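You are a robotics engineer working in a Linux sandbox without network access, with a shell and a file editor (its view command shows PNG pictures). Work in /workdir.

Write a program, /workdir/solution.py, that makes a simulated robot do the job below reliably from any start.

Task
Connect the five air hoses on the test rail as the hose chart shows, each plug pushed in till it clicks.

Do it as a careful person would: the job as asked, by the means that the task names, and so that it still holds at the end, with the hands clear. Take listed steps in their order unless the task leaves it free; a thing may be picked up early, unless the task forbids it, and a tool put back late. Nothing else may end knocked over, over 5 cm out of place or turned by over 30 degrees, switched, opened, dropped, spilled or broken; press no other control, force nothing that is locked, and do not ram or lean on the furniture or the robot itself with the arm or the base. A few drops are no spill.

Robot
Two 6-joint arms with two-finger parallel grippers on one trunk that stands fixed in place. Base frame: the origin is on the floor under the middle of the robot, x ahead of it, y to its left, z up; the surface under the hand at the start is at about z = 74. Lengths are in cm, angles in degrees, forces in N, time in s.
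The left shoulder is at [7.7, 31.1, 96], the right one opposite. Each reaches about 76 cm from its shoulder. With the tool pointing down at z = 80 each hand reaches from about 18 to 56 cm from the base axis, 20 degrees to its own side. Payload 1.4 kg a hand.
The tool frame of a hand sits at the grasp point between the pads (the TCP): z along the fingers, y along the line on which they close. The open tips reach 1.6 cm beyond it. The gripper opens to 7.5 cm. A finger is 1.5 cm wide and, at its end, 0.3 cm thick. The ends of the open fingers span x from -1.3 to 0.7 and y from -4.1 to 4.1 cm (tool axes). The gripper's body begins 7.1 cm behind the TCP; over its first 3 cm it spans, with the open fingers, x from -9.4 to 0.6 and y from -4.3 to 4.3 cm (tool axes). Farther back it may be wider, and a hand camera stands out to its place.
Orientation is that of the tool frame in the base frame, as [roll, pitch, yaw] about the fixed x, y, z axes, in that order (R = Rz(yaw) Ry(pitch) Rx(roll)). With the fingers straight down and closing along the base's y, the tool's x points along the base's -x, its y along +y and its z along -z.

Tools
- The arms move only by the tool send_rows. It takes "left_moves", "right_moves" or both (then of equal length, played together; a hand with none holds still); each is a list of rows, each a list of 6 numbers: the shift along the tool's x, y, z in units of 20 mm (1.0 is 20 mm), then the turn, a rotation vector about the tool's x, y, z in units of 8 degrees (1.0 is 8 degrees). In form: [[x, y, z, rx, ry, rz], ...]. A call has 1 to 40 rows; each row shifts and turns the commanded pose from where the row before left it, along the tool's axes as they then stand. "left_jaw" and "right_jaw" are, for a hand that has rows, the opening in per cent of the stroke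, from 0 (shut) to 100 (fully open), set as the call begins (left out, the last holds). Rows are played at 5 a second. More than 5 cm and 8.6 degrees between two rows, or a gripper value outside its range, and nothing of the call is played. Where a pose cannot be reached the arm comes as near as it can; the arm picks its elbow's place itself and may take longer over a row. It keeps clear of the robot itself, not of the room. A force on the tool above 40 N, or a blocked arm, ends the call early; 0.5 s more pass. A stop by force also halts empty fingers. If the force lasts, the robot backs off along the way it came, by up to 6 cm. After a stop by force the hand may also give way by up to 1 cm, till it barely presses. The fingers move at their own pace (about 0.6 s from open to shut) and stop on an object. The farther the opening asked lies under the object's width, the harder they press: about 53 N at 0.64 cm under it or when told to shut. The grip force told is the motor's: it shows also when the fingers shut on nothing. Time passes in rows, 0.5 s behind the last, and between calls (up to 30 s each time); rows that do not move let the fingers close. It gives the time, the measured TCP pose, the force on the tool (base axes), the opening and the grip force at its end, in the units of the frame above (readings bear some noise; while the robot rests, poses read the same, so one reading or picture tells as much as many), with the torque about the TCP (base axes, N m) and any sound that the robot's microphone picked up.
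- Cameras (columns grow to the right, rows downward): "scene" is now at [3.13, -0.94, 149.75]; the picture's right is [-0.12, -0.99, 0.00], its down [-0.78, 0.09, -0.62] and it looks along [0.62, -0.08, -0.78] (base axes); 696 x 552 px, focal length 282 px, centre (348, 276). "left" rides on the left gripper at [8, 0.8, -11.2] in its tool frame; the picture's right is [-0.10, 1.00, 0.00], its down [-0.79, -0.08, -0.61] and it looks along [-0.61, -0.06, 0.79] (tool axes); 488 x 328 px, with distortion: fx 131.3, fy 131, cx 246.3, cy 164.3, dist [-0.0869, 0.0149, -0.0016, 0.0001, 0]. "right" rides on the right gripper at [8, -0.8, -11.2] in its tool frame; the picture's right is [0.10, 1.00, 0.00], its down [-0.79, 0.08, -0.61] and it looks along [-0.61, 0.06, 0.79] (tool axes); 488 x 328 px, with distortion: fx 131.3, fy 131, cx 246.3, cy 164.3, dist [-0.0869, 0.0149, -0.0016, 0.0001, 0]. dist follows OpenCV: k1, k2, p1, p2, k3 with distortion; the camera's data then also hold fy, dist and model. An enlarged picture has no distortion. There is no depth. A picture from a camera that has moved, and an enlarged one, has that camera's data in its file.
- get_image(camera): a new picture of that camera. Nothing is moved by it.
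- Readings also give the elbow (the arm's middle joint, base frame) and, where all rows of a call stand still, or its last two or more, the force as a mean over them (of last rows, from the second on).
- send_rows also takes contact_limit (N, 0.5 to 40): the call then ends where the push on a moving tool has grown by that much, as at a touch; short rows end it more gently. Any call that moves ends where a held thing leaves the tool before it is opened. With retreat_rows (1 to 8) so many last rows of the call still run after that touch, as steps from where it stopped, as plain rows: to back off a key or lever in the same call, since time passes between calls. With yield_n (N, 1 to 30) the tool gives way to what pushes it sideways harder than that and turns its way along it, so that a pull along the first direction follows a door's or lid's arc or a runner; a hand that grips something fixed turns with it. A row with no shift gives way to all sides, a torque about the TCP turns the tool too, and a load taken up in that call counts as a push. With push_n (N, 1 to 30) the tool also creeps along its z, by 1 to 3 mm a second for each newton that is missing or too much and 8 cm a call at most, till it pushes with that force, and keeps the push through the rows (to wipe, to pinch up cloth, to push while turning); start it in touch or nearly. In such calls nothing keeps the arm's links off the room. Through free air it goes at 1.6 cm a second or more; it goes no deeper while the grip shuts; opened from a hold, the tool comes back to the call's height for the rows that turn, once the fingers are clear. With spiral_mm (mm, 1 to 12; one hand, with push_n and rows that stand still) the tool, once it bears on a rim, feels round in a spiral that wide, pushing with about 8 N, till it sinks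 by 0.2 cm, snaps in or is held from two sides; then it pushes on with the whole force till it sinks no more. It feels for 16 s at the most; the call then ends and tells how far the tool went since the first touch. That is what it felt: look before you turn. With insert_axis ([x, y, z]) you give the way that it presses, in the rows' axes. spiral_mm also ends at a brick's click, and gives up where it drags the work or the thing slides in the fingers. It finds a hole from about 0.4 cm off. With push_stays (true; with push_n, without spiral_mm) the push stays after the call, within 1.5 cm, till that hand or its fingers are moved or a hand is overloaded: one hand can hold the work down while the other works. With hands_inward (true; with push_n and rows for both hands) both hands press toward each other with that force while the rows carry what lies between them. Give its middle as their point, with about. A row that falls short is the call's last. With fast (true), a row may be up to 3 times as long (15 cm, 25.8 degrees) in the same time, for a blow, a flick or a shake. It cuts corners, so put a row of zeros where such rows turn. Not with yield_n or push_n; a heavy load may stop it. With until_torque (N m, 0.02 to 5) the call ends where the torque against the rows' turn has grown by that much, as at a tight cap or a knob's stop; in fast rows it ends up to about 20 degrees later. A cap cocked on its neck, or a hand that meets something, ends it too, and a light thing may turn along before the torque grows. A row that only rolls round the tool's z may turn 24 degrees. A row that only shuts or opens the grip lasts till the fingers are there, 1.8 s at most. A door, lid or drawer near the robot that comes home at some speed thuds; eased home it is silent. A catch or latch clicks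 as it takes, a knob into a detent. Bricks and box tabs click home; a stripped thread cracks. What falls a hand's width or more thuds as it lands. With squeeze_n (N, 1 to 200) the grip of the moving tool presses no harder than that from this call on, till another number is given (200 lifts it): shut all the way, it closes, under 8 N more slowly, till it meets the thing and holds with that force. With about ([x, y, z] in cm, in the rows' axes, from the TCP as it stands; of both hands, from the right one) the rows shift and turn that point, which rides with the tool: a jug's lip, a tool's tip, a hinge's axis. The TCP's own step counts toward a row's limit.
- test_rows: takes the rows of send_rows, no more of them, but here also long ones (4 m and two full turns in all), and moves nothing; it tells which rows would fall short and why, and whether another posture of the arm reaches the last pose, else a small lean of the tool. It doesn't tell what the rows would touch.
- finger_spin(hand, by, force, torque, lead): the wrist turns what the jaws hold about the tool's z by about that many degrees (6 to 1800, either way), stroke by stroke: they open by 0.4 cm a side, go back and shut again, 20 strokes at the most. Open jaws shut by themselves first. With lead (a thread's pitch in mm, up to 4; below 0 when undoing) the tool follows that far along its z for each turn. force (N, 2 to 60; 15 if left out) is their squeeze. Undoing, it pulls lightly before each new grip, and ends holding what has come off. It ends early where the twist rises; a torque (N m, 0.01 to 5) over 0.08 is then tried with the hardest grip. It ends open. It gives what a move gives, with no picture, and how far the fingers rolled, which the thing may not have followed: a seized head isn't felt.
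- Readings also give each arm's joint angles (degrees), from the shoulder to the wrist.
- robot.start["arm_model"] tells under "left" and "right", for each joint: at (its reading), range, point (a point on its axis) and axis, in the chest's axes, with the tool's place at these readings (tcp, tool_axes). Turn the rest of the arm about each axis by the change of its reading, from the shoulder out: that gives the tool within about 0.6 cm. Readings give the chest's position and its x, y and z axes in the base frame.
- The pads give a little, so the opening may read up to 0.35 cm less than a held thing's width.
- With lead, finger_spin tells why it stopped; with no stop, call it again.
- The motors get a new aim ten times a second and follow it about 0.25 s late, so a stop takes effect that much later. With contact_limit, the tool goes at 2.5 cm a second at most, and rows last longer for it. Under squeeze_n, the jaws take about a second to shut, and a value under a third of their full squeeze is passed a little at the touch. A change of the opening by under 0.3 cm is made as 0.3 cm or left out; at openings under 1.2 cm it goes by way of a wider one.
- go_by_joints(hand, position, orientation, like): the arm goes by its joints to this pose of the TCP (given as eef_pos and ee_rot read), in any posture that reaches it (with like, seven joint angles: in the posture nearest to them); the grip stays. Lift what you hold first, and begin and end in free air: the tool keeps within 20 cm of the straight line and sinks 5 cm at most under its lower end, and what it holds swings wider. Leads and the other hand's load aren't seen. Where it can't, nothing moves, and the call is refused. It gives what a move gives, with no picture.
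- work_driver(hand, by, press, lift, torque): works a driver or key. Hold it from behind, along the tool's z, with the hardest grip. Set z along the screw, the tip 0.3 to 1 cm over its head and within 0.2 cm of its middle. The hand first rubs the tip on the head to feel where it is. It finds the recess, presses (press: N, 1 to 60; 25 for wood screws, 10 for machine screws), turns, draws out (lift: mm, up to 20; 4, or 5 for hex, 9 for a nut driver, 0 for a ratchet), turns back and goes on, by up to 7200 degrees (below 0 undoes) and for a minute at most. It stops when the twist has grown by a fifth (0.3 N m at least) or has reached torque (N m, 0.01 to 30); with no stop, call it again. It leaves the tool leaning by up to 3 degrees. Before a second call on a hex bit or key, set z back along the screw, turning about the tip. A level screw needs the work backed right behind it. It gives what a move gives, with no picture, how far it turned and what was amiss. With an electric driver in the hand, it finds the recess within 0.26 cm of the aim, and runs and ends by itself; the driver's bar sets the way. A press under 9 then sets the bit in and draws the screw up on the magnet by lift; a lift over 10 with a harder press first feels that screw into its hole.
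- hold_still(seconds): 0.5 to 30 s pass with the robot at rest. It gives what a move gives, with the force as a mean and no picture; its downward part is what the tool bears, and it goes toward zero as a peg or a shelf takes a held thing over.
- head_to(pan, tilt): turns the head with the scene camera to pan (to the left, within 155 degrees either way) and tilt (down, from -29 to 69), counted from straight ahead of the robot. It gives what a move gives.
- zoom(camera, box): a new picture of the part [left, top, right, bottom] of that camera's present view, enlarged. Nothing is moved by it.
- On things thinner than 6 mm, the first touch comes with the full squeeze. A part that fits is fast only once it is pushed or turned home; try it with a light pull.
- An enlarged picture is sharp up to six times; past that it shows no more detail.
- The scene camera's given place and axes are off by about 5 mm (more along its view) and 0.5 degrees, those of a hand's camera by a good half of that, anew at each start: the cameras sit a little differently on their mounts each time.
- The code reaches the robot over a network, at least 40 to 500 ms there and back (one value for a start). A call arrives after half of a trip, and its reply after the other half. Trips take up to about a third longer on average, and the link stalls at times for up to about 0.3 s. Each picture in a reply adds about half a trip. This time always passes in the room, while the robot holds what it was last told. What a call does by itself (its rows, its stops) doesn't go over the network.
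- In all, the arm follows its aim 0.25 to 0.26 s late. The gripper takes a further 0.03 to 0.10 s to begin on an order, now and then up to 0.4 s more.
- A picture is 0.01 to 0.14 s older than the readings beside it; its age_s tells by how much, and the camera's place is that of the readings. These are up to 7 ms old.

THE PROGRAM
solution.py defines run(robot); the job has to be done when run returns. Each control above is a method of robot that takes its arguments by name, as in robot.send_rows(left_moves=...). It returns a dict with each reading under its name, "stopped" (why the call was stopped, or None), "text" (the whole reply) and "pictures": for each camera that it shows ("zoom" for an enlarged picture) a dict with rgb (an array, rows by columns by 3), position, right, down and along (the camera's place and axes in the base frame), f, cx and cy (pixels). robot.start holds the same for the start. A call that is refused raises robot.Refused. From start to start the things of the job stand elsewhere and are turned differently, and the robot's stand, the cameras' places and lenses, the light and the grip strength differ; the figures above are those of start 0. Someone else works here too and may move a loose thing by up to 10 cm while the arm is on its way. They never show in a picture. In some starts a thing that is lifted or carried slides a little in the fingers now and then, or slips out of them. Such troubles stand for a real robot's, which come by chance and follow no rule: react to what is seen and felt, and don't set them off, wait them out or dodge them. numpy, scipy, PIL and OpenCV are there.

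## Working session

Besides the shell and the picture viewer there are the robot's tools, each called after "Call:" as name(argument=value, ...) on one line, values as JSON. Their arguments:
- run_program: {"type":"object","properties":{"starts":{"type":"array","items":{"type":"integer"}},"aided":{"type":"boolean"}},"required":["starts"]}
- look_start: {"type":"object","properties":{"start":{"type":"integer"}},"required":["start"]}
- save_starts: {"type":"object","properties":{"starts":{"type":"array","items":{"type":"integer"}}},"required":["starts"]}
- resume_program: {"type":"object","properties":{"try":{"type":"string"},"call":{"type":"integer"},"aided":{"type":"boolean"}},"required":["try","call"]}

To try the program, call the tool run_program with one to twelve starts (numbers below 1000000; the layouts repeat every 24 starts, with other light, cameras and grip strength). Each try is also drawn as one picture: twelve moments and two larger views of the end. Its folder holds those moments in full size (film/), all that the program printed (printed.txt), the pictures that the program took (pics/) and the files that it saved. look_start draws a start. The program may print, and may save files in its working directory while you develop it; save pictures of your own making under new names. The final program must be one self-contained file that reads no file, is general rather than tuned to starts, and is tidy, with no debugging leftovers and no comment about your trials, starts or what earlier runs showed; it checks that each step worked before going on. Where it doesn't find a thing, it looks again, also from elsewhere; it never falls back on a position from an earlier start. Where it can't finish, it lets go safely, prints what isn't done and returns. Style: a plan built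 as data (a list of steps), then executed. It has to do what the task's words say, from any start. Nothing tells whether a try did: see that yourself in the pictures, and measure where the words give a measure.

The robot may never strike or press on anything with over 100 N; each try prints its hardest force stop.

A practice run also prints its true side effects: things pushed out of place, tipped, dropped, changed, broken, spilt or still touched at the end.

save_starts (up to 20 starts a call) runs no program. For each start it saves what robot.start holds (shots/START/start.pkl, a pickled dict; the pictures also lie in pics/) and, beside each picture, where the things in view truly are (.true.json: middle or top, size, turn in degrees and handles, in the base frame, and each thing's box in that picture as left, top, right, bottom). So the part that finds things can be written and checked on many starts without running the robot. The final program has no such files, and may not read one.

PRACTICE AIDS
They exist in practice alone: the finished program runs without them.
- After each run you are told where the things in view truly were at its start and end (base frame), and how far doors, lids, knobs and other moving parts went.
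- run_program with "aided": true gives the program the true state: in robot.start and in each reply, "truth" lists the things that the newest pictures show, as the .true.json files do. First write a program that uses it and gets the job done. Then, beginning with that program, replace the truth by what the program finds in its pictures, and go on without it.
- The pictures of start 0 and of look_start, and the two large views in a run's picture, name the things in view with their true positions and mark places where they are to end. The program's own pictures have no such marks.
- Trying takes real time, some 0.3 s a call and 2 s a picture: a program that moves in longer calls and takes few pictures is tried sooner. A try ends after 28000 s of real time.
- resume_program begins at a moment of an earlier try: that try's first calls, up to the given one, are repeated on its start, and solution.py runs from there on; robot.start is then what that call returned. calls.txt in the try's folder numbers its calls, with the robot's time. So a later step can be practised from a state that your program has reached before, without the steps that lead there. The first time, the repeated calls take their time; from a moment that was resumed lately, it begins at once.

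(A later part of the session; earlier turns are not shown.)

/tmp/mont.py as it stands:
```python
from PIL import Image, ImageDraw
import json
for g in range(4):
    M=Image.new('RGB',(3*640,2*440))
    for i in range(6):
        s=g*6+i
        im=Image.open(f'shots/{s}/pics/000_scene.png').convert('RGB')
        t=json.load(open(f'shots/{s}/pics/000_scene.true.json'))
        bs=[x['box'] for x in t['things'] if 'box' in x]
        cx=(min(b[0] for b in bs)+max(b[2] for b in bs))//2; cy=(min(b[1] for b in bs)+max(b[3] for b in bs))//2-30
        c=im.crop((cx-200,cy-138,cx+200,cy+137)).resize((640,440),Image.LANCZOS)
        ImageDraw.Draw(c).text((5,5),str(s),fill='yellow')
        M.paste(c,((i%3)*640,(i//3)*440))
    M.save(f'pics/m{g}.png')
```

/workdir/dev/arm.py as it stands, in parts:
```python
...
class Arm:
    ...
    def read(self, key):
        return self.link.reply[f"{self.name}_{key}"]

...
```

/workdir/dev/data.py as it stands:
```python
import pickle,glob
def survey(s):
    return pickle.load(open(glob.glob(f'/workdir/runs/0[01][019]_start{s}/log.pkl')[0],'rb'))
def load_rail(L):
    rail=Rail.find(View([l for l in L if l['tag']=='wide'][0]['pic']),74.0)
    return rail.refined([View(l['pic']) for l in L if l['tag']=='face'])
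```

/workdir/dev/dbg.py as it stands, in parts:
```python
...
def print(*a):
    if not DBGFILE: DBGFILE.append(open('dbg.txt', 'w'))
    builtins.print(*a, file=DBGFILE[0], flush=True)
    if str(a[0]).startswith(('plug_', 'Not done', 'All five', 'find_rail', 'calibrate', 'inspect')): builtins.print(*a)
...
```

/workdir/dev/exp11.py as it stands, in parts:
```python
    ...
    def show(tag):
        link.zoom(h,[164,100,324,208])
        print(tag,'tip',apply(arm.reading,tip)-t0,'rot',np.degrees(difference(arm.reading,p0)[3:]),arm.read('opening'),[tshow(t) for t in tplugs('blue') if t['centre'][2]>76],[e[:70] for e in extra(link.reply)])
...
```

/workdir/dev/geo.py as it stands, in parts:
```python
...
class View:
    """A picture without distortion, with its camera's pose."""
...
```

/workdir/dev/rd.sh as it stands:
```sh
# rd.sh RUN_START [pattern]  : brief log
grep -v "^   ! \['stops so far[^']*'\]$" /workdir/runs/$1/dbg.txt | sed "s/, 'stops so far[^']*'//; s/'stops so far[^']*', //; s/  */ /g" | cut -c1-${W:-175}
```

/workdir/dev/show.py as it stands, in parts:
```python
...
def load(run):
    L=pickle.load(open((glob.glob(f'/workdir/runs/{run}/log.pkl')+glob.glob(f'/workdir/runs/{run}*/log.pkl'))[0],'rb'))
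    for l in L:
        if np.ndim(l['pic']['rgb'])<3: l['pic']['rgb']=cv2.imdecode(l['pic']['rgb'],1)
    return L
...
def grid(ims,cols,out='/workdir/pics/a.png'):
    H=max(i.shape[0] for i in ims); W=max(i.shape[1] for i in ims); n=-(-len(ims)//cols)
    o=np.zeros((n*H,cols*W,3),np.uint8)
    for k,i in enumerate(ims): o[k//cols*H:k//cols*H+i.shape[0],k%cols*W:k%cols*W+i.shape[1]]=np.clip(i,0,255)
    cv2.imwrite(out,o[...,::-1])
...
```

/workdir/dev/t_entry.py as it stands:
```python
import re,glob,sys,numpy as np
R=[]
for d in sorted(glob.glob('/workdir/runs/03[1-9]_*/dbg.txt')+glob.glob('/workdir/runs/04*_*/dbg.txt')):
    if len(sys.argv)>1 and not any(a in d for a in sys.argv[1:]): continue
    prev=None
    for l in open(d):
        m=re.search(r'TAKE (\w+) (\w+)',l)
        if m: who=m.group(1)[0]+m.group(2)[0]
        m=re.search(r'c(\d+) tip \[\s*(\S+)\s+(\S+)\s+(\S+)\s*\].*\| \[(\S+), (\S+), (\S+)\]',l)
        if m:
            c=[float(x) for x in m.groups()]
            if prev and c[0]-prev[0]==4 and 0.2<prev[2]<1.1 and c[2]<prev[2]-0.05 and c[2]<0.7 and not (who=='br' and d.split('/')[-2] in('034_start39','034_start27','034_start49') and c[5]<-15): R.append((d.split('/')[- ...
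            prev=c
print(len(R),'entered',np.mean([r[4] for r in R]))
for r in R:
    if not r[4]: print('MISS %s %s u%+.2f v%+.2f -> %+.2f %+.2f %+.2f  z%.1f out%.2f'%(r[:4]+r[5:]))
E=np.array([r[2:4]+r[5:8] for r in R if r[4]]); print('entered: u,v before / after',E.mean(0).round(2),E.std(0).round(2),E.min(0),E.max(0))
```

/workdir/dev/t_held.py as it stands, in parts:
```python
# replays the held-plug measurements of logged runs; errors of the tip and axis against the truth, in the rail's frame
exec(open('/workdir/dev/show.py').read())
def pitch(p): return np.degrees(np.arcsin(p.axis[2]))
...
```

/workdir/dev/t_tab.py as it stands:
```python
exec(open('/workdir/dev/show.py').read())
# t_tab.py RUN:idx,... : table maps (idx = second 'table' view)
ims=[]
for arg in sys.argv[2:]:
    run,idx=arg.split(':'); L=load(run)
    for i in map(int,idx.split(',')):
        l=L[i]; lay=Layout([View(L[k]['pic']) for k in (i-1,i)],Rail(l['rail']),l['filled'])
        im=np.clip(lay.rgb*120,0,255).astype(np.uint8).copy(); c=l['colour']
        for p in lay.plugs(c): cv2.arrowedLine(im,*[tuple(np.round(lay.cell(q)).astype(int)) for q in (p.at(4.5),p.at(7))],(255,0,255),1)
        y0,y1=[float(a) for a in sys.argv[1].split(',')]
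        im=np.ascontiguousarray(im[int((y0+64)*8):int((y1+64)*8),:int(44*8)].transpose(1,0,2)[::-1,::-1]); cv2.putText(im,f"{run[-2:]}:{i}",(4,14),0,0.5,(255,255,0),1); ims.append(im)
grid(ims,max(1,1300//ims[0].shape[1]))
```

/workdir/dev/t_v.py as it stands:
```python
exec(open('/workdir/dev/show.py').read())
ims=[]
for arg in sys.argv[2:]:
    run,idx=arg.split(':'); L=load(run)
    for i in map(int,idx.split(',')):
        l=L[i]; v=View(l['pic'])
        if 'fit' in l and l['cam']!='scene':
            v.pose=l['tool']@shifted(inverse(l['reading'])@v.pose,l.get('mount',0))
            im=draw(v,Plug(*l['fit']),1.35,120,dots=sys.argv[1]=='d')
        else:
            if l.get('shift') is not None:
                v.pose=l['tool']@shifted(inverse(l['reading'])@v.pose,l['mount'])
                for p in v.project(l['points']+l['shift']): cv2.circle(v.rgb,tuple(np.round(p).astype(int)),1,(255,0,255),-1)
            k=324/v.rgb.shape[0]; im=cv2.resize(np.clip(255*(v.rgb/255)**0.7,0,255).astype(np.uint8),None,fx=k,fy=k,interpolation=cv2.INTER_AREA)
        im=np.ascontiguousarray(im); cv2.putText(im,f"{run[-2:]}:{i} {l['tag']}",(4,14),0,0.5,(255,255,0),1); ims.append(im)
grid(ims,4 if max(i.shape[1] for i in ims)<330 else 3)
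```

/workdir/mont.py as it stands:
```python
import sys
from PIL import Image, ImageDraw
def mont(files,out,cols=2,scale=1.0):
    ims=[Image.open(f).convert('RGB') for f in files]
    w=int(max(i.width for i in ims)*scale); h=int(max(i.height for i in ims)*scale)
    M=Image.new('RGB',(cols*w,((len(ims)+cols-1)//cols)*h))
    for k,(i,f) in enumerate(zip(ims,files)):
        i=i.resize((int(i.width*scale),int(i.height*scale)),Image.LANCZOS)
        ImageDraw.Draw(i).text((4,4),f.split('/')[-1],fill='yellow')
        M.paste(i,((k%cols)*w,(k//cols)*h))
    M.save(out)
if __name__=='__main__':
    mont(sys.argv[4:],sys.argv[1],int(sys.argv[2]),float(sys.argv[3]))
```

Call:
run_program(starts=[48,52,53,54,55,56,59,60], aided=true)

```text
start 48: the program ran to its end; ended at 1067 s after 550 calls; force stops 1, the hardest at 40 N; side effects: none; picture: runs/035_start48/film.png
truly, at the start (base frame, cm): red air hose middle [43.7, -42.5, 74.5]; red plug middle [41.1, -33.5, 74.8], turned -8.0 degrees; red plug middle [48.7, -34.5, 74.8], turned -8.0 degrees; yellow air hose middle [65.2, 35.3, 74.5]; yellow plug middle [68.6, 26.6, 74.8], turned 178.0 degrees; yellow plug middle [61.0, 26.9, 74.8], turned 178.0 degrees; green air hose middle [47.0, 39.6, 74.5]; green plug middle [47.7, 30.2, 74.8], turned 161.0 degrees; green plug middle [40.5, 32.7, 74.8], turned 161.0 degrees; white air hose middle [59.7, -42.1, 74.5]; white plug middle [58.7, -32.7, 74.8], turned -17.0 degrees; white plug middle [65.9, -35.0, 74.8], turned -17.0 degrees; blue air hose middle [38.2, 11.0, 74.5]; blue plug middle [46.8, 14.7, 74.8], turned -91.0 degrees; blue plug middle [46.7, 7.1, 74.8], turned -91.0 degrees
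truly, at the end (base frame, cm): red air hose middle [39.7, 16.4, 77.7]; red plug middle [48.2, 21.3, 78.5], turned -90.0 degrees; red plug middle [48.1, 11.3, 78.5], turned -90.0 degrees; yellow air hose middle [39.7, 12.2, 78.5]; yellow plug middle [48.2, 17.1, 78.5], turned -90.0 degrees; yellow plug middle [48.1, 7.1, 78.5], turned -90.0 degrees; green air hose middle [40.0, -4.6, 77.6]; green plug middle [48.0, 2.8, 78.4], turned -89.0 degrees; green plug middle [48.1, -11.3, 78.5], turned -91.0 degrees; white air hose middle [40.0, -8.6, 77.7]; white plug middle [48.1, -1.4, 78.5], turned -89.0 degrees; white plug middle [48.1, -15.5, 78.5], turned -91.0 degrees; blue air hose middle [40.3, -13.4, 77.6]; blue plug middle [48.1, -5.6, 78.5], turned -89.0 degrees; blue plug middle [48.1, -21.3, 78.5], turned -91.0 degrees
plug_second green IN C: the left arm fell short
plug_first yellow DOWN B: the left arm fell short
plug_second yellow DOWN B: the left arm fell short
plug_second yellow DOWN B: the plug sits badly in the fingers
plug_second yellow DOWN B: the fingers did not close on it
plug_second yellow DOWN B: the fingers did not close on it
All five hoses are connected.

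start 52: the program ran to its end; ended at 1004 s after 426 calls; force stops 0; side effects: none; picture: runs/035_start52/film.png
truly, at the start (base frame, cm): red air hose middle [35.7, -25.9, 74.5]; red plug middle [33.8, -16.7, 74.8], turned -12.0 degrees; red plug middle [41.2, -18.3, 74.8], turned -12.0 degrees; yellow air hose middle [69.6, 42.0, 74.5]; yellow plug middle [70.8, 32.7, 74.8], turned 163.0 degrees; yellow plug middle [63.5, 34.9, 74.8], turned 163.0 degrees; green air hose middle [41.1, 39.9, 74.5]; green plug middle [47.7, 33.3, 74.8], turned -159.0 degrees; green plug middle [40.6, 30.5, 74.8], turned -159.0 degrees; white air hose middle [60.9, -38.3, 74.5]; blue air hose middle [32.9, -7.1, 74.5]; blue plug middle [39.5, -0.3, 74.8], turned -68.0 degrees; blue plug middle [42.3, -7.4, 74.8], turned -68.0 degrees
truly, at the end (base frame, cm): red air hose middle [39.7, 16.3, 77.6]; red plug middle [48.2, 21.3, 78.5], turned -90.0 degrees; red plug middle [48.1, 11.3, 78.5], turned -90.0 degrees; yellow air hose middle [39.7, 12.1, 77.7]; yellow plug middle [48.2, 17.1, 78.5], turned -90.0 degrees; yellow plug middle [48.1, 7.1, 78.5], turned -89.0 degrees; green air hose middle [40.0, -4.3, 78.1]; green plug middle [48.1, 2.9, 78.5], turned -90.0 degrees; green plug middle [48.1, -11.3, 78.5], turned -91.0 degrees; white air hose middle [40.0, -8.6, 77.9]; white plug middle [48.1, -1.4, 78.5], turned -89.0 degrees; white plug middle [48.1, -15.5, 78.5], turned -91.0 degrees; blue air hose middle [40.3, -13.4, 77.7]; blue plug middle [48.1, -5.6, 78.5], turned -89.0 degrees; blue plug middle [48.1, -21.3, 78.5], turned -92.0 degrees
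All five hoses are connected.

start 53: the program ran to its end; ended at 924 s after 438 calls; force stops 0; side effects: none; picture: runs/035_start53/film.png
truly, at the start (base frame, cm): red air hose middle [46.1, -26.7, 74.8]; red plug middle [38.6, -21.3, 74.8], turned 33.0 degrees; red plug middle [45.0, -17.2, 74.8], turned 33.0 degrees; yellow air hose middle [60.5, 35.6, 74.5]; yellow plug middle [68.2, 30.2, 74.8], turned -149.0 degrees; yellow plug middle [61.8, 26.3, 74.8], turned -149.0 degrees; green air hose middle [56.4, 42.6, 74.7]; green plug middle [54.1, 33.7, 74.9], turned 142.0 degrees; green plug middle [48.5, 37.6, 74.8], turned 146.0 degrees; white air hose middle [62.2, -40.5, 74.5]; white plug middle [60.0, -31.3, 74.8], turned -10.0 degrees; white plug middle [67.4, -32.6, 74.8], turned -10.0 degrees; blue air hose middle [32.5, 9.6, 74.5]; blue plug middle [41.8, 8.1, 74.8], turned -124.0 degrees; blue plug middle [37.6, 1.7, 74.8], turned -124.0 degrees
truly, at the end (base frame, cm): red air hose middle [39.7, 16.8, 77.8]; red plug middle [48.2, 21.3, 78.5], turned -90.0 degrees; red plug middle [48.1, 11.3, 78.5], turned -90.0 degrees; yellow air hose middle [39.6, 12.1, 78.0]; yellow plug middle [48.2, 17.1, 78.5], turned -90.0 degrees; yellow plug middle [48.2, 7.1, 78.5], turned -90.0 degrees; green air hose middle [40.0, -4.3, 77.9]; green plug middle [48.1, 2.9, 78.5], turned -90.0 degrees; green plug middle [48.1, -11.3, 78.5], turned -91.0 degrees; white air hose middle [40.0, -8.6, 77.7]; white plug middle [48.1, -1.3, 78.5], turned -90.0 degrees; white plug middle [48.1, -15.5, 78.5], turned -91.0 degrees; blue air hose middle [40.3, -13.4, 77.6]; blue plug middle [48.1, -5.5, 78.5], turned -89.0 degrees; blue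 plug middle [48.1, -21.3, 78.5], turned -92.0 degrees
plug_first green IN C: the fingers did not close on it
All five hoses are connected.

start 54: the program ran to its end; ended at 910 s after 447 calls; force stops 0; side effects: none; picture: runs/035_start54/film.png
truly, at the start (base frame, cm): red air hose middle [36.1, -41.2, 74.5]; red plug middle [36.0, -31.8, 74.8], turned -23.0 degrees; red plug middle [43.0, -34.9, 74.8], turned -23.0 degrees; yellow air hose middle [65.8, 37.7, 74.5]; green air hose middle [37.0, 26.7, 74.5]; green plug middle [43.4, 19.8, 74.8], turned -160.0 degrees; green plug middle [36.2, 17.3, 74.8], turned -160.0 degrees; white air hose middle [64.8, -43.7, 74.5]; white plug middle [61.0, -35.1, 74.8], turned 1.0 degrees; white plug middle [68.6, -35.1, 74.8], turned 1.0 degrees; blue air hose middle [37.8, 2.2, 74.5]; blue plug middle [46.6, 5.4, 74.8], turned -95.0 degrees; blue plug middle [46.0, -2.2, 74.8], turned -94.0 degrees
truly, at the end (base frame, cm): red air hose middle [40.0, 16.4, 76.8]; red plug middle [48.1, 21.3, 78.5], turned -90.0 degrees; red plug middle [48.1, 11.3, 78.5], turned -90.0 degrees; yellow air hose middle [39.7, 12.1, 77.7]; yellow plug middle [48.1, 17.1, 78.5], turned -90.0 degrees; yellow plug middle [48.1, 7.1, 78.5], turned -90.0 degrees; green air hose middle [40.0, -4.3, 77.9]; green plug middle [48.1, 2.9, 78.5], turned -89.0 degrees; green plug middle [48.1, -11.3, 78.5], turned -91.0 degrees; white air hose middle [40.0, -8.5, 77.7]; white plug middle [48.1, -1.3, 78.5], turned -89.0 degrees; white plug middle [48.1, -15.5, 78.5], turned -91.0 degrees; blue air hose middle [40.3, -13.4, 77.4]; blue plug middle [48.1, -5.6, 78.5], turned -88.0 degrees; blue plug middle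 [48.1, -21.2, 78.5], turned -92.0 degrees
All five hoses are connected.

start 55: the program ran to its end; ended at 883 s after 433 calls; force stops 0; side effects: none; picture: runs/035_start55/film.png
truly, at the start (base frame, cm): red air hose middle [44.2, -42.0, 74.5]; red plug middle [39.0, -34.1, 74.8], turned 10.0 degrees; red plug middle [46.5, -32.8, 74.8], turned 10.0 degrees; yellow air hose middle [67.1, 29.8, 74.5]; yellow plug middle [73.4, 22.8, 74.8], turned -162.0 degrees; green air hose middle [40.0, 40.6, 74.5]; green plug middle [43.8, 32.0, 74.8], turned 180.0 degrees; green plug middle [36.2, 32.0, 74.8], turned 180.0 degrees; white air hose middle [70.9, -39.4, 74.5]; white plug middle [64.3, -32.8, 74.8], turned 21.0 degrees; white plug middle [71.3, -30.0, 74.8], turned 21.0 degrees; blue air hose middle [34.6, -0.5, 74.5]; blue plug middle [44.1, -0.8, 74.8], turned -117.0 degrees; blue plug middle [40.7, -7.6, 74.8], turned -116.0 degrees
truly, at the end (base frame, cm): red air hose middle [39.7, 16.3, 77.7]; red plug middle [48.2, 21.3, 78.5], turned -90.0 degrees; red plug middle [48.1, 11.3, 78.5], turned -90.0 degrees; yellow air hose middle [39.7, 12.1, 77.9]; yellow plug middle [48.2, 17.1, 78.5], turned -90.0 degrees; yellow plug middle [48.2, 7.1, 78.5], turned -90.0 degrees; green air hose middle [40.0, -4.4, 78.0]; green plug middle [48.1, 2.9, 78.5], turned -90.0 degrees; green plug middle [48.1, -11.3, 78.5], turned -90.0 degrees; white air hose middle [40.0, -8.6, 77.8]; white plug middle [48.1, -1.3, 78.5], turned -89.0 degrees; white plug middle [48.1, -15.5, 78.5], turned -91.0 degrees; blue air hose middle [40.3, -13.4, 77.6]; blue plug middle [48.1, -5.6, 78.5], turned -89.0 degrees; blue plug middle [48.1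, -21.3, 78.5], turned -91.0 degrees
All five hoses are connected.

start 56: the program ran to its end; ended at 978 s after 432 calls; force stops 0; side effects: none; picture: runs/035_start56/film.png
truly, at the start (base frame, cm): red air hose middle [37.4, -33.5, 74.5]; red plug middle [34.4, -24.6, 74.8], turned -5.0 degrees; red plug middle [41.9, -25.3, 74.8], turned -5.0 degrees; yellow air hose middle [59.1, 41.7, 74.5]; yellow plug middle [66.4, 35.8, 74.8], turned -153.0 degrees; yellow plug middle [59.6, 32.3, 74.8], turned -153.0 degrees; green air hose middle [50.2, 35.8, 74.5]; green plug middle [48.6, 26.6, 74.8], turned 146.0 degrees; green plug middle [42.2, 30.8, 74.8], turned 146.0 degrees; white air hose middle [63.0, -26.2, 74.5]; white plug middle [69.8, -19.6, 74.8], turned -22.0 degrees; blue air hose middle [36.7, 7.8, 74.5]; blue plug middle [45.3, 11.6, 74.8], turned -90.0 degrees; blue plug middle [45.3, 4.0, 74.8], turned -90.0 degrees
truly, at the end (base frame, cm): red air hose middle [39.7, 16.4, 77.7]; red plug middle [48.2, 21.3, 78.5], turned -90.0 degrees; red plug middle [48.2, 11.3, 78.5], turned -90.0 degrees; yellow air hose middle [39.7, 12.1, 77.8]; yellow plug middle [48.2, 17.1, 78.5], turned -90.0 degrees; yellow plug middle [48.1, 7.1, 78.5], turned -90.0 degrees; green air hose middle [40.0, -4.3, 77.8]; green plug middle [48.1, 2.9, 78.5], turned -90.0 degrees; green plug middle [48.1, -11.3, 78.5], turned -91.0 degrees; white air hose middle [40.0, -8.5, 77.6]; white plug middle [48.1, -1.4, 78.5], turned -89.0 degrees; white plug middle [48.1, -15.5, 78.5], turned -91.0 degrees; blue air hose middle [40.3, -13.5, 77.4]; blue plug middle [48.1, -5.6, 78.5], turned -89.0 degrees; blue plug middle [48.1, -21.3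, 78.5], turned -91.0 degrees
All five hoses are connected.

start 59: the program ran to its end; ended at 912 s after 438 calls; force stops 0; side effects: none; picture: runs/035_start59/film.png
truly, at the start (base frame, cm): red air hose middle [34.1, -39.1, 74.5]; red plug middle [35.6, -29.8, 74.8], turned -33.0 degrees; red plug middle [42.0, -34.0, 74.8], turned -33.0 degrees; yellow air hose middle [64.5, 32.8, 74.5]; yellow plug middle [67.2, 23.8, 74.8], turned 173.0 degrees; green air hose middle [46.1, 32.2, 74.5]; green plug middle [44.0, 23.1, 74.8], turned 144.0 degrees; green plug middle [37.9, 27.6, 74.8], turned 144.0 degrees; white air hose middle [62.2, -40.4, 74.5]; white plug middle [58.3, -31.9, 74.8], turned 1.0 degrees; white plug middle [65.9, -31.7, 74.8], turned 1.0 degrees; blue air hose middle [32.6, -4.4, 74.5]; blue plug middle [38.3, 3.0, 74.8], turned -62.0 degrees; blue plug middle [41.9, -3.7, 74.8], turned -62.0 degrees
truly, at the end (base frame, cm): red air hose middle [39.7, 16.4, 77.7]; red plug middle [48.1, 21.3, 78.5], turned -90.0 degrees; red plug middle [48.1, 11.3, 78.5], turned -90.0 degrees; yellow air hose middle [39.7, 12.0, 77.8]; yellow plug middle [48.1, 17.1, 78.5], turned -90.0 degrees; yellow plug middle [48.1, 7.1, 78.5], turned -90.0 degrees; green air hose middle [40.0, -4.4, 78.0]; green plug middle [48.1, 2.9, 78.5], turned -88.0 degrees; green plug middle [48.1, -11.3, 78.5], turned -90.0 degrees; white air hose middle [40.1, -8.5, 77.5]; white plug middle [48.1, -1.3, 78.5], turned -90.0 degrees; white plug middle [48.1, -15.5, 78.5], turned -91.0 degrees; blue air hose middle [40.3, -13.4, 77.5]; blue plug middle [48.1, -5.5, 78.5], turned -89.0 degrees; blue plug middle [48.1, -21.3, 78.5],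 turned -91.0 degrees
All five hoses are connected.

start 60: the program ran to its end; ended at 959 s after 475 calls; force stops 0; side effects: none; picture: runs/035_start60/film.png
truly, at the start (base frame, cm): red air hose middle [49.3, -46.8, 74.5]; red plug middle [44.9, -38.5, 74.8], turned 4.0 degrees; red plug middle [52.5, -38.0, 74.8], turned 4.0 degrees; yellow air hose middle [64.2, 37.4, 74.5]; yellow plug middle [69.3, 29.4, 74.8], turned -171.0 degrees; yellow plug middle [61.8, 28.3, 74.8], turned -171.0 degrees; green air hose middle [39.8, 21.9, 74.5]; green plug middle [43.9, 13.4, 74.8], turned -177.0 degrees; green plug middle [36.4, 13.0, 74.8], turned -177.0 degrees; white air hose middle [69.5, -39.4, 74.5]; white plug middle [68.2, -30.0, 74.8], turned -16.0 degrees; white plug middle [75.6, -32.2, 74.8], turned -16.0 degrees; blue air hose middle [34.3, -5.8, 74.5]; blue plug middle [41.2, 0.6, 74.8], turned -71.0 degrees; blue plug middle [43.6, -6.6, 74.8], turned -71.0 degrees
truly, at the end (base frame, cm): red air hose middle [39.8, 11.3, 77.2]; red plug middle [48.2, 16.3, 78.5], turned -90.0 degrees; red plug middle [48.2, 6.3, 78.5], turned -90.0 degrees; yellow air hose middle [39.7, 7.1, 78.4]; yellow plug middle [48.2, 12.1, 78.5], turned -90.0 degrees; yellow plug middle [48.1, 2.1, 78.5], turned -90.0 degrees; green air hose middle [40.0, -9.4, 77.9]; green plug middle [48.1, -2.2, 78.5], turned -89.0 degrees; green plug middle [48.1, -16.3, 78.5], turned -91.0 degrees; white air hose middle [40.0, -13.5, 77.8]; white plug middle [48.1, -6.3, 78.5], turned -89.0 degrees; white plug middle [48.1, -20.5, 78.5], turned -91.0 degrees; blue air hose middle [40.3, -18.4, 77.6]; blue plug middle [48.1, -10.6, 78.5], turned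 -89.0 degrees; blue plug middle [48.1, -26.3, 78.5], turned -91.0 degrees
plug_second white OUT D: the plug sits badly in the fingers
plug_second yellow DOWN B: the plug sits badly in the fingers
All five hoses are connected.
```

```bash
cd /workdir; W=200 bash dev/rd.sh 035_start48 | awk '/TAKE green/{n++} n>=2{print}' | grep -v " tip \|heard: snap" | head -70
```

```text
c307 TAKE green right plug at [39.6 1.1 76.7] hd 30 tilt 40 open 3.6 cost 0.0 | ['[42.0, 1.8, 74.8] 33 90', '[48.1, -11.3, 78.5] 0 90'] [0.02 2.28 0. ]
 [102] lying green q0.94 d[ 0.1 -0.07 -0.33] [41.09 1.96 75.6 ] 33 92 | [42.0, 1.8, 74.8] 33 90
 [103] lying green q0.82 d[-0.19 -0.21 0.16] [41.05 1.67 75.74] 32 91 | [42.0, 1.8, 74.8] 33 90
 closed 1.46 miss [-0.39 -0.34 -0.18] [-0.08 -0.07 -0.29] [-0.7, 1.1, 3.2]
 [104] held q0.84 sc0.49 r9/9 d[ 0. 0.04 -0.02] s0.59 a1.01 t41 [40.71 3.11 79.07] 33 88 | [41.6, 3.0, 78.0] 35 87
 [105] held q0.83 sc0.62 r9/9 d[-0.04 -0.01 0.03] s0.62 a0.96 t41 [44.09 2.4 80.35] -0 89 | [44.9, 2.4, 79.3] 1 88
c345 [116] FOUND yellow ['[60.62 27.78 75.9 ] -90 90 s-1 free', '[67.89 26.78 75.9 ] -98 90 s1 free'] 20 spots t=708
c345 TRANSFER left hose at [65. 40.7 76.6] hd -17 tilt 40 open 3.6 cost 2.1 -> at [35.5 39. 76.6] hd 67 tilt 40 open 3.6 cost 1.0 trail [ -0.99 -17.97] | ['[68.6, 26.6, 74.8] -93 90', '[61.0, 26.9, 74
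 [117] hose score 0.80 shift [-0.2 0.2 -0.4]
 closed 0.38 miss [0.09 0.47 0.14] [-4.2, -0.2, 3.6]
 ! ['left hand out of reach, approached as far as the arm can: row 13 (row 13: joint 4 at its end (1 is at the shoulder); short by 0.8 cm and 3.0 degrees)']
plug_first yellow DOWN B: the left arm fell short
c364 [119] FOUND yellow ['[47.34 31.14 75.9 ] -8 90 s-1 free', '[49.91 38.05 75.9 ] -22 90 s1 free'] 22 spots t=750
c364 TAKE yellow left plug at [48.4 38.7 76.7] hd -22 tilt 40 open 3.6 cost 0.3 | ['[50.2, 37.9, 75.0] -22 93', '[47.9, 30.8, 74.9] -8 93']
 [120] lying yellow q0.93 d[-0.62 -0.16 -0.72] [49.27 38.13 75.25] -23 94 | [50.2, 37.9, 75.0] -22 93
 [121] lying yellow q0.92 d[-0.15 0.14 0.09] [49.18 38.32 75.31] -23 94 | [50.2, 37.9, 75.0] -22 93
 closed 1.55 miss [ 0.79 0.32 -0.01] [ 0.12 0.09 -0.03] [-3.3, -0.8, 4.3]
 [122] held q0.89 sc0.53 r33/33 d[ 0.03 -0.04 -0.02] s0.62 a0.84 t37 [48.16 37.95 78.9 ] -23 91 | [49.1, 37.5, 78.5] -23 92
 [123] held q0.86 sc0.56 r33/36 d[-0.05 0.05 0.04] s0.67 a0.79 t38 [43.58 16.38 80.98] -1 89 | [44.7, 15.9, 80.5] -1 89
 [124] rail True [ 0.15 -0.31 0.51] [-0.53 -0.48 -0.22]
 ! ['left hand out of reach, approached as far as the arm can: row 10 (row 10: joint 4 at its end (1 is at the shoulder); short by 1.2 cm and 2.0 degrees)']
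plug_second yellow DOWN B: the left arm fell short
c403 [132] FOUND yellow ['[41.11 4.07 75.9 ] -30 90 s-1 free'] 20 spots t=830
c403 TAKE yellow left plug at [39.7 4.9 76.7] hd -30 tilt 40 open 3.6 cost 0.1 | ['[48.2, 17.1, 78.5] 0 90', '[42.2, 3.7, 74.8] -35 90'] [-0. -0. -0.]
 [133] lying yellow q0.93 d[ 0.37 -0.12 -0.09] [41.32 3.71 75.85] -36 92 | [42.2, 3.7, 74.8] -35 90
 [134] lying yellow q0.91 d[-0.17 0.14 0.1 ] [41.26 3.94 75.92] -36 92 | [42.2, 3.7, 74.8] -35 90
 closed 1.44 miss [ 0.54 0.28 -1.19] [ 0.2 -0.17 -0.92] [ 0.09 -0.09 -0.93] [-1.9, 0.5, 1.5]
 [135] held q0.86 sc0.54 r54/54 d[ 0.03 0.01 -0.04] s0.40 a1.70 t39 [40.53 4.24 80.08] -35 90 | [41.5, 4.1, 78.9] -35 89
 [136] held q0.88 sc0.70 r54/54 d[-0.08 -0.05 0.06] s0.48 a1.64 t39 [43.87 7.35 81.88] -1 89 | [44.8, 7.2, 80.7] -1 89
plug_second yellow DOWN B: the plug sits badly in the fingers
 ! ['left hand out of reach, approached as far as the arm can: row 17 (row 17: joint 4 at its end (1 is at the shoulder); short by 1.7 cm and 2.0 degrees)']
 ! ['left hand out of reach, approached as far as the arm can: row 1 (row 1: joint 4 at its end (1 is at the shoulder); short by 2.0 cm and 0.0 degrees)']
c431 [139] FOUND yellow ['[44.04 4.8 75.9 ] -22 90 s-1 free'] 21 spots t=875
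c431 TRANSFER left hose at [34.4 10.2 76.7] hd -51 tilt 30 open 3.6 cost 1.3 -> at [34.3 5.2 76.7] hd -51 tilt 30 open 3.6 cost 1.3 trail [14.29 -7.68] | ['[48.2, 17.1, 78.5] 0 90', '[45.0, 4.7, 74.8]
 [140] hose score 0.58 shift [ 1.8 -1.8 -0.8]
 ! ['stopped in row 1 (left hand): the force on the tool passed its limit at 40 N (the readings are from after the stop); the commanded pose is now the measured one']
 closed 0.49 miss [ 0.21 -0.14 -0.74] [-0.2, -0.6, 0.9]
c449 [142] FOUND yellow ['[44.04 4.3 75.9 ] -22 90 s-1 free'] 21 spots t=902
c449 TRANSFER left hose at [34. 11. 76.7] hd -78 tilt 15 open 3.6 cost 1.3 -> at [33.9 6. 76.7] hd -78 tilt 15 open 3.6 cost 1.3 trail [14.57 -9.13] | ['[48.2, 17.1, 78.5] 0 90', '[44.7, 4.2, 74.8] -2
 [143] hose score 0.44 shift [-0.8 -2. -0.4]
 closed 0.47 miss [-0.25 -0.1 -0.48] [-0.9, 2.8, 11.4]
c466 [145] FOUND yellow ['[42.79 4.42 75.9 ] -22 90 s-1 free'] 22 spots t=928
c466 TAKE yellow left plug at [41.3 5.1 76.7] hd -22 tilt 40 open 3.6 cost 0.1 | ['[48.2, 17.1, 78.5] 0 90', '[43.7, 4.2, 74.8] -26 90'] [-0. -0. -0.]
 [146] lying yellow q0.88 d[-0.01 0.16 -0.18] [42.81 4.52 75.75] -27 92 | [43.7, 4.2, 74.8] -26 90
 [147] lying yellow q0.91 d[-0.16 -0.06 0.08] [42.64 4.54 75.81] -27 91 | [43.7, 4.2, 74.8] -26 90
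 closed 0.47 miss [-1.49 0.52 -1.5 ] [-0.87 0.26 -1.58] [ 1.71 -1.11 -0.09] [-1.4, 1.6, 7.1]
plug_second yellow DOWN B: the fingers did not close on it
INSPECT 9 time 957.9 [-0.78 -0.56]
c488 [152] FOUND red [] 18 spots t=958
c490 [154] FOUND yellow ['[43.04 4.8 75.9 ] -22 90 s-1 free'] 21 spots t=958
c490 TAKE yellow left plug at [41.5 5.4 76.7] hd -22 tilt 40 open 3.6 cost 0.1 | ['[48.2, 17.1, 78.5] 0 90', '[44.0, 4.5, 74.8] -25 90'] [-0. -0. -0.]
 [155] lying yellow q0.90 d[ 0.13 0.1 -0.16] [43.18 4.81 75.77] -25 92 | [44.0, 4.5, 74.8] -25 90
 [156] lying yellow q0.92 d[-0.18 -0.05 0.05] [42.99 4.83 75.8 ] -25 91 | [44.0, 4.5, 74.8] -25 90
 closed 0.47 miss [-1.47 0.54 -1.75] [-0.98 0.39 -1.99] [ 1.96 -1.37 -0.12] [-2.2, 2.7, 7.9]
plug_second yellow DOWN B: the fingers did not close on it
c509 [158] FOUND yellow ['[43.54 5.05 75.9 ] -22 90 s-1 free'] 20 spots t=988
c509 TAKE yellow left plug at [42. 5.7 76.7] hd -22 tilt 40 open 3.6 cost 0.0 | ['[48.2, 17.1, 78.5] 0 90', '[44.5, 4.8, 74.8] -22 90'] [-0. -0. -0.]
 [159] lying yellow q0.90 d[ 0.03 0.09 -0.14] [43.6 5.13 75.79] -22 92 | [44.5, 4.8, 74.8] -22 90
 [160] lying yellow q0.94 d[-0.12 -0.03 0.06] [43.48 5.14 75.84] -22 91 | [44.5, 4.8, 74.8] -22 90
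 closed 1.46 miss [-1.2 0.35 -1.55] [ 0.87 -0.89 -0.07] [ 0.4 -0.31 -0.06] [-3.8, 4.8, 6.8]
 [161] held q0.85 sc0.51 r51/51 d[ 0.16 0.07 -0.08] s0.18 a0.86 t40 [43.21 5.54 79.06] -21 89 | [44.1, 5.3, 78.0] -22 88
 [162] held q0.87 sc0.54 r48/54 d[-0.14 -0.15 0.3 ] s0.35 a0.74 t37 [44.06 7.56 80.35] -2 92 | [45.2, 7.4, 79.2] -1 89
 [164] held q0.78 sc0.80 r51/51 d[-0.04 0.11 -0.21] s0.34 a0.77 t40 [45.2 7.36 79.37] 1 87 | [46.3, 7.3, 78.3] 0 87
INSPECT 10 time 1066.1 [-0.81 -0.51]
All five hoses are connected.
```

```bash
cd /workdir; W=200 bash dev/rd.sh 035_start48 | awk '/TAKE green/{n++} n==1{print}' | grep -v "heard: snap" | tail -12; W=200 bash dev/rd.sh 035_start48 | grep -B7 "row 10: joint 4"; python dev/t_tab.py -8,28 035_start48:132,139,145,154; python - <<'E'
import pickle,numpy as np
st=pickle.load(open('/workdir/shots/0/start.pkl','rb')); print(st['arm_model']['left']['range'])
L=pickle.load(open('/workdir/runs/035_start48/log.pkl','rb'))
for i in (117,122,123,124,129,130,133,134,136,146,147): print(i,L[i]['tag'],L[i]['r']['left_joint angles'],L[i]['r']['left_eef_pos'])
E
```

```text
 [91] lying green q0.92 d[-0.23 -0.22 -0.42] [48.04 37.26 75.5 ] -14 91 | [48.7, 37.2, 74.8] -14 90
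 [92] lying green q0.92 d[-0.1 -0.01 0.1 ] [47.94 37.27 75.59] -15 90 | [48.7, 37.2, 74.8] -14 90
 closed 1.55 miss [-0.09 -0.08 -0.08] [-1.3, 0.8, 4.0]
 [93] held q0.82 sc0.70 r30/30 d[0.12 0.03 0.03] s0.65 a0.77 t41 [47.16 37.27 78.96] -14 87 | [47.9, 37.2, 78.2] -13 88
 [94] held q0.86 sc0.72 r30/30 d[-0.05 -0. 0.04] s0.70 a0.75 t41 [ 43.81 -11.2 79.81] -1 90 | [44.7, -11.2, 78.1] -1 89
 [95] rail True [-0.16 0.17 -0.73] [0.61 0.03 0.14]
 c290 tip [-0.12 2.13 -0.44] hd -0.6 p -0.4 | [44.7, -11.2, 78.1] -1 89
 c293 tip [-0.02 0.74 0.04] hd -0.1 p -0.5 | [46.1, -11.3, 78.6] -1 90
 c297 tip [-0.03 -0.32 0.01] hd -0.4 p 0.2 | [47.2, -11.3, 78.5] -1 90
 ! ['left hand out of reach, approached as far as the arm can: row 22 (row 22: joint 4 at its end (1 is at the shoulder); short by 1.1 cm and 1.0 degrees)']
plug_second green IN C: the left arm fell short
c307 [101] FOUND green ['[40.99 1.92 75.9 ] 30 90 s1 free'] 21 spots t=631
 [123] held q0.86 sc0.56 r33/36 d[-0.05 0.05 0.04] s0.67 a0.79 t38 [43.58 16.38 80.98] -1 89 | [44.7, 15.9, 80.5] -1 89
 [124] rail True [ 0.15 -0.31 0.51] [-0.53 -0.48 -0.22]
 c383 tip [1.19 2.34 1.97] hd -0.5 p -0.9 | [44.7, 15.9, 80.5] -1 89
 c386 tip [0.16 0.7 0.1 ] hd 0.3 p 0.1 | [46.4, 16.9, 78.6] 0 90
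 c389 tip [0.11 0.73 0.03] hd -0.6 p 0.1 | [46.4, 17.0, 78.5] -1 90
 c393 tip [-0.02 -0.47 0.07] hd -0.6 p 0.4 | [47.6, 17.1, 78.5] -1 90
 ! ['heard: snap']
 ! ['left hand out of reach, approached as far as the arm can: row 10 (row 10: joint 4 at its end (1 is at the shoulder); short by 1.2 cm and 2.0 degrees)']
[[-148.0, 173.0], [-88.0, 118.0], [0.0, 0.0], [2.0, 175.0], [-88.0, 88.0], [2.0, 178.0], [-118.0, 118.0]]
117 hose yellow [-13.0, 60.0, 0.0, 51.0, 37.8, 70.1, -27.9] [64.19, 39.62, 83.74]
122 held yellow [-16.8, 33.0, 0.0, 113.8, 6.4, 65.2, -36.7] [47.87, 37.81, 78.32]
123 held yellow [23.2, 23.6, 0.0, 122.6, 3.7, 101.8, 14.6] [43.22, 16.6, 80.33]
124 rail [23.2, 23.6, 0.0, 122.6, 3.7, 101.8, 14.6] [43.22, 16.6, 80.33]
129 held yellow [20.5, 30.3, 0.0, 118.4, 0.3, 101.7, 11.7] [46.03, 17.66, 78.34]
130 rail [20.5, 30.3, 0.0, 118.4, 0.3, 101.7, 11.7] [46.03, 17.66, 78.34]
133 lying yellow [38.2, 25.3, 0.0, 121.6, -1.3, 93.7, 2.9] [39.21, 4.94, 80.29]
134 lying yellow [37.6, 28.9, 0.0, 122.3, -6.0, 90.1, -1.3] [39.28, 4.52, 78.3]
136 held yellow [35.7, 29.1, 0.0, 110.6, 11.7, 110.5, 24.4] [43.38, 8.25, 81.6]
146 lying yellow [36.2, 31.5, 0.0, 115.5, -2.1, 100.2, 6.4] [43.21, 5.85, 79.21]
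147 lying yellow [35.3, 34.2, 0.0, 116.9, -7.3, 97.1, 2.1] [43.48, 5.81, 77.44]
```

View /workdir/pics/a.png

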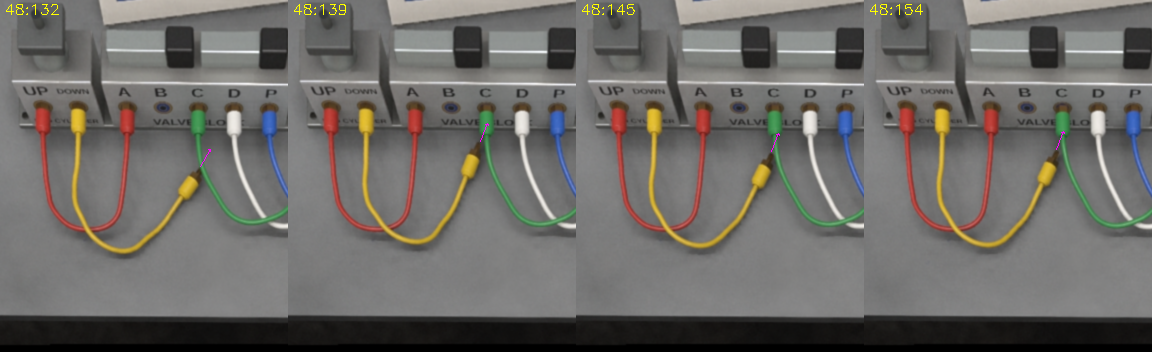

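```bash
cd /workdir; ls runs/035_start48; sed -n '298,304p;394,399p;404,414p' runs/035_start48/calls.txt | cut -c1-260; grep -c "out of reach" runs/035_*/dbg.txt runs/034_*/dbg.txt | tr '\n' ' '; grep fingers runs/035_start48/dbg.txt | head -2; grep "\] rail" runs/035_start48/dbg.txt | head -3;  grep -v " tip \|heard" runs/035_start48/dbg.txt | grep -A3 "FOUND blue" | head -3 | cut -c1-150
```

```text
calls.txt
dbg.txt
film
film.png
log.pkl
pics
printed.txt
solution.py
298 618.1 s send_rows
299 618.9 s send_rows
300 620.5 s send_rows
301 621.8 s send_rows
302 623.0 s send_rows
303 628.0 s send_rows
304 629.6 s send_rows
394 819.8 s send_rows
395 820.6 s send_rows
396 822.3 s send_rows
397 823.5 s send_rows
398 824.7 s send_rows
399 827.3 s send_rows
404 834.5 s send_rows
405 837.0 s send_rows
406 838.2 s send_rows
407 838.3 s zoom
408 840.1 s send_rows
409 840.2 s zoom
410 841.7 s send_rows
411 843.1 s send_rows
412 844.2 s send_rows
413 845.6 s send_rows
414 846.6 s send_rows
runs/035_start48/dbg.txt:5 runs/035_start52/dbg.txt:0 runs/035_start53/dbg.txt:0 runs/035_start54/dbg.txt:0 runs/035_start55/dbg.txt:0 runs/035_start56/dbg.txt:0 runs/035_start59/dbg.txt:0 runs/035_start60/dbg.txt:0 runs/034_start26/dbg.txt:0 runs/034_start27/dbg.txt:0 runs/034_start33/dbg.txt:0 runs/034_start39/dbg.txt:0 runs/034_start46/dbg.txt:0 runs/034_start49/dbg.txt:0  [4] fingers left True [ 0.44 -0.05 -0.22]
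 [6] fingers right True [-0.07 -0.09  0.  ]
 [5] rail True [-1.08 -0.72  1.89] [-4.63 -4.31  3.66]
 [7] rail True [-0.73 -0.58  0.44] [-2.06  1.27 -2.14]
 [27] rail True [ 0.11 -0.3  -0.21] [-0.53 -0.03 -0.13]
c27 [11] FOUND blue ['[45.85  7.25 75.9 ] 0 90 s-1 free', '[45.98 14.88 75.9 ] 0 90 s1 free'] 21 spots t=25
c27 TAKE blue right plug at [44.2  7.2 76.7] hd 0 tilt 40 open 3.6 cost 1.2 | ['[46.8, 14.7, 74.8] -1 90', '[46.7, 7.1, 74.8] -1 90']
 [12] lying blue q0.94 d[0.24 0.12 0.14] [46.09  7.34 76.07] -2 92 | [46.7, 7.1, 74.8] -1 90
```

```bash
cd /workdir; cat > dev/t_raw.py <<'E'
exec(open('/workdir/dev/show.py').read())
ims=[]
for arg in sys.argv[1:]:
    run,idx=arg.split(':'); L=load(run)
    for i in map(int,idx.split(',')):
        l=L[i]; v=View(l['pic']); k=260/v.rgb.shape[0]
        im=np.ascontiguousarray(cv2.resize(np.clip(255*(v.rgb/255)**0.7,0,255).astype(np.uint8),None,fx=k,fy=k,interpolation=cv2.INTER_AREA))
        cv2.putText(im,f"{run[-2:]}:{i} {l['tag']}",(4,14),0,0.5,(255,255,0),1); ims.append(im)
grid(ims,3)
E
python dev/t_raw.py 035_start48:133,134,135,146,147,140; for s in 53 60; do W=190 bash dev/rd.sh 035_start$s | grep -B7 -A1 "^plug_" | grep -v heard; echo; done
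```

```text
 c240 tip [-0.02 0.76 0.21] hd -0.4 p -0.3 | [46.2, -1.3, 78.7] 0 89
 c244 tip [-0.07 -0.62 0.02] hd -0.3 p 0.3 | [47.5, -1.3, 78.5] 0 89
c252 [87] FOUND green ['[54.48 34.58 74.68] -128 90 s1 free', '[48.86 38.7 74.68] -128 90 s-1 free'] 20 spots t=525
c252 TRANSFER left hose at [59.7 47.4 75.4] hd -30 tilt 40 open 3.6 cost 2.3 -> at [32.5 45. 75.4] hd 78 tilt 40 open 3.6 cost 1.3 trail [-10.81 -14.39] | ['[54.1, 33.7, 74.9] -128 87', '[48
 [88] hose score 0.59 shift [1.6 1. 1.6]
 closed 0.0 miss [ 0.07 -0.17 0.97] [-5.9, -2.1, 2.4]
plug_first green IN C: the fingers did not close on it
c265 [90] FOUND green ['[49.82 39.39 74.68] -120 90 s-1 free', '[54.65 36.27 74.68] -135 90 s1 free'] 19 spots t=550

c138 TAKE white right plug at [39.7 -8.8 75.8] hd 45 tilt 40 open 3.6 cost 0.2 | ['[40.5, -6.9, 74.8] 46 90', '[48.1, -20.5, 78.5] 0 90'] [-0. 2.36 0. ]
 [48] lying white q0.94 d[0.22 0.29 0.12] [40.79 -7.28 75.17] 46 92 | [40.5, -6.9, 74.8] 46 90
 [49] lying white q0.89 d[-0.06 -0.2 -0.03] [40.9 -7.47 75.14] 46 92 | [40.5, -6.9, 74.8] 46 90
 closed 1.46 miss [ 0.07 -0.05 -0.03] [-2.4, -0.2, 5.6]
 [50] held q0.81 sc0.42 r6/6 d[ 0.07 -0.09 -0.12] s0.50 a0.86 t40 [40.34 -5.73 78.74] 45 89 | [40.0, -5.4, 78.4] 46 88
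 [51] held q0.67 sc0.68 r6/0 d[-0.36 0.31 0.59] s0.91 a0.71 t32 [44.96 -6.93 79.75] 4 96 | [45.0, -6.7, 79.2] 2 88
 c153 tip [0.12 2.24 1.19] hd 4.1 p 6.4 | [45.0, -6.7, 79.2] 2 88
plug_second white OUT D: the plug sits badly in the fingers
c160 [54] FOUND white ['[41.6 -7.02 75.02] 45 90 s1 free'] 23 spots t=302
--
c415 TAKE yellow left plug at [40.6 -0.3 75.8] hd -38 tilt 40 open 3.6 cost 0.0 | ['[48.2, 12.1, 78.5] 0 90', '[41.8, -1.0, 74.8] -38 90'] [ 0. -0. -0.]
 [140] lying yellow q0.91 d[ 0.4 0.08 -0.17] [42.29 -1.45 74.88] -38 92 | [41.8, -1.0, 74.8] -38 90
 [141] lying yellow q0.93 d[-0.17 0.1 0.06] [42.22 -1.27 74.91] -37 90 | [41.8, -1.0, 74.8] -38 90
 closed 1.43 miss [-0.18 0.18 -0.08] [0.1, 0.3, 2.9]
 [142] held q0.88 sc0.69 r51/51 d[ 0.02 0.03 -0.03] s0.75 a0.88 t40 [41.61 -0.64 78.33] -37 88 | [41.1, -0.3, 78.1] -38 88
 [143] held q0.78 sc0.62 r51/51 d[-0.33 0.14 0.46] s1.13 a0.70 t35 [45.35 1.84 79.6 ] 1 94 | [45.2, 2.2, 79.2] -1 89
 c430 tip [-0.2 1.93 1.09] hd 1.0 p 4.4 | [45.2, 2.2, 79.2] -1 89
plug_second yellow DOWN B: the plug sits badly in the fingers
c437 [146] FOUND yellow ['[42.55 -1.64 75.02] -38 90 s-1 free'] 19 spots t=889
```

View /workdir/pics/a.png

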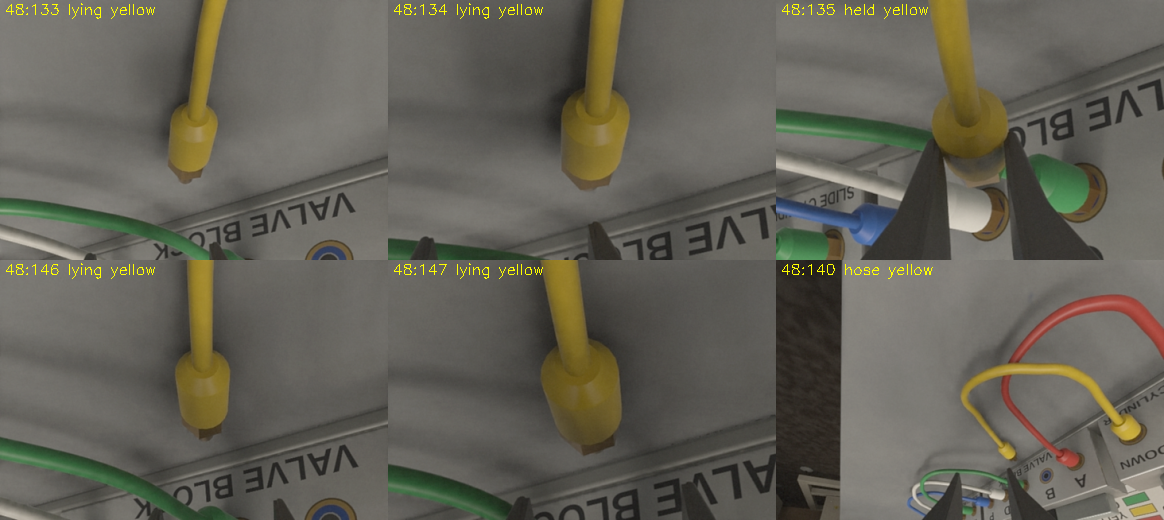

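```bash
cd /workdir; python dev/t_v.py d 035_start60:50,51,142,143; cp pics/a.png pics/b.png; python dev/t_v.py d 035_start53:88,91; python mont.py pics/c.png 1 1 pics/b.png pics/a.png 2>&1 | tail -1; python dev/t_entry.py 035; python dev/t_held.py -s 035_start60 035_start48 035_start52 035_start53
```

```text
80 entered 0.9875
MISS 60 rl u-0.03 v-0.05 -> +0.06 -0.15 -0.03  z78.5 out0.70
entered: u,v before / after [-0.01  0.06 -0.   -0.43  0.01] [0.06 0.07 0.03 0.11 0.03] [-0.16 -0.26 -0.07 -0.66 -0.05] [ 0.11  0.21  0.1  -0.19  0.07]
('blue', '48') 6 med [ 0.24  0.04 -0.04 -0.1   0.67 -0.01] sd [0.02 0.05 0.04 0.43 0.18 0.01]
('blue', '52') 9 med [ 0.12  0.02 -0.05 -0.13  0.62  0.  ] sd [0.04 0.02 0.03 0.24 0.32 0.03]
('blue', '53') 7 med [ 0.16  0.02 -0.04 -0.23  0.6   0.08] sd [0.03 0.02 0.04 0.23 0.27 0.03]
('blue', '60') 6 med [ 0.17  0.02 -0.03 -0.29  0.75 -0.01] sd [0.03 0.02 0.04 0.36 0.45 0.04]
('green', '48') 8 med [ 0.17  0.03 -0.04  0.29  0.13 -0.01] sd [0.03 0.03 0.03 0.46 0.42 0.02]
('green', '52') 10 med [ 0.13  0.02 -0.04 -0.06  0.08  0.01] sd [0.05 0.03 0.03 0.44 0.31 0.03]
('green', '53') 9 med [ 0.15  0.03 -0.01 -0.02  0.44  0.08] sd [0.02 0.02 0.04 0.32 0.23 0.03]
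('green', '60') 9 med [ 0.14  0.01 -0.05  0.04 -0.13  0.01] sd [0.04 0.04 0.04 0.33 0.25 0.03]
('red', '48') 7 med [ 0.14  0.04 -0.02  0.06  0.78 -0.02] sd [0.03 0.03 0.03 0.29 0.2  0.02]
('red', '52') 6 med [ 0.26 -0.   -0.06 -0.12  0.75  0.01] sd [0.03 0.01 0.04 0.32 0.52 0.05]
('red', '53') 6 med [ 0.18 -0.   -0.08  0.04  0.44  0.02] sd [0.04 0.03 0.03 0.47 0.45 0.01]
('red', '60') 7 med [ 0.25 -0.   -0.07  0.03  0.34  0.02] sd [0.03 0.04 0.04 0.76 0.49 0.01]
('white', '48') 7 med [ 0.15  0.02 -0.02 -0.02  0.25  0.01] sd [0.02 0.04 0.02 0.35 0.42 0.02]
('white', '52') 7 med [ 0.09  0.04  0.04 -0.2   1.07  0.03] sd [0.02 0.03 0.03 0.31 0.13 0.03]
('white', '53') 7 med [ 0.17 -0.   -0.02 -0.36  0.73  0.09] sd [0.04 0.03 0.03 0.25 0.35 0.03]
('white', '60') 9 med [ 0.1  -0.    0.   -0.33  1.16  0.01] sd [0.1  0.09 0.17 0.87 2.3  0.03]
('yellow', '48') 10 med [-0.01  0.04 -0.    0.48  0.21 -0.  ] sd [0.06 0.04 0.07 0.5  0.99 0.02]
('yellow', '52') 9 med [0.05 0.02 0.   0.02 0.14 0.03] sd [0.03 0.06 0.05 0.71 0.58 0.03]
('yellow', '53') 7 med [ 0.04  0.02 -0.02  0.17  0.3   0.03] sd [0.02 0.03 0.03 0.3  0.27 0.01]
('yellow', '60') 8 med [ 0.1   0.02 -0.03  0.34  0.58  0.03] sd [0.08 0.05 0.13 0.62 1.68 0.02]
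tip within .15: 0.97 .25: 0.99 angle within 3: 0.98 depth within .3 1.0
```

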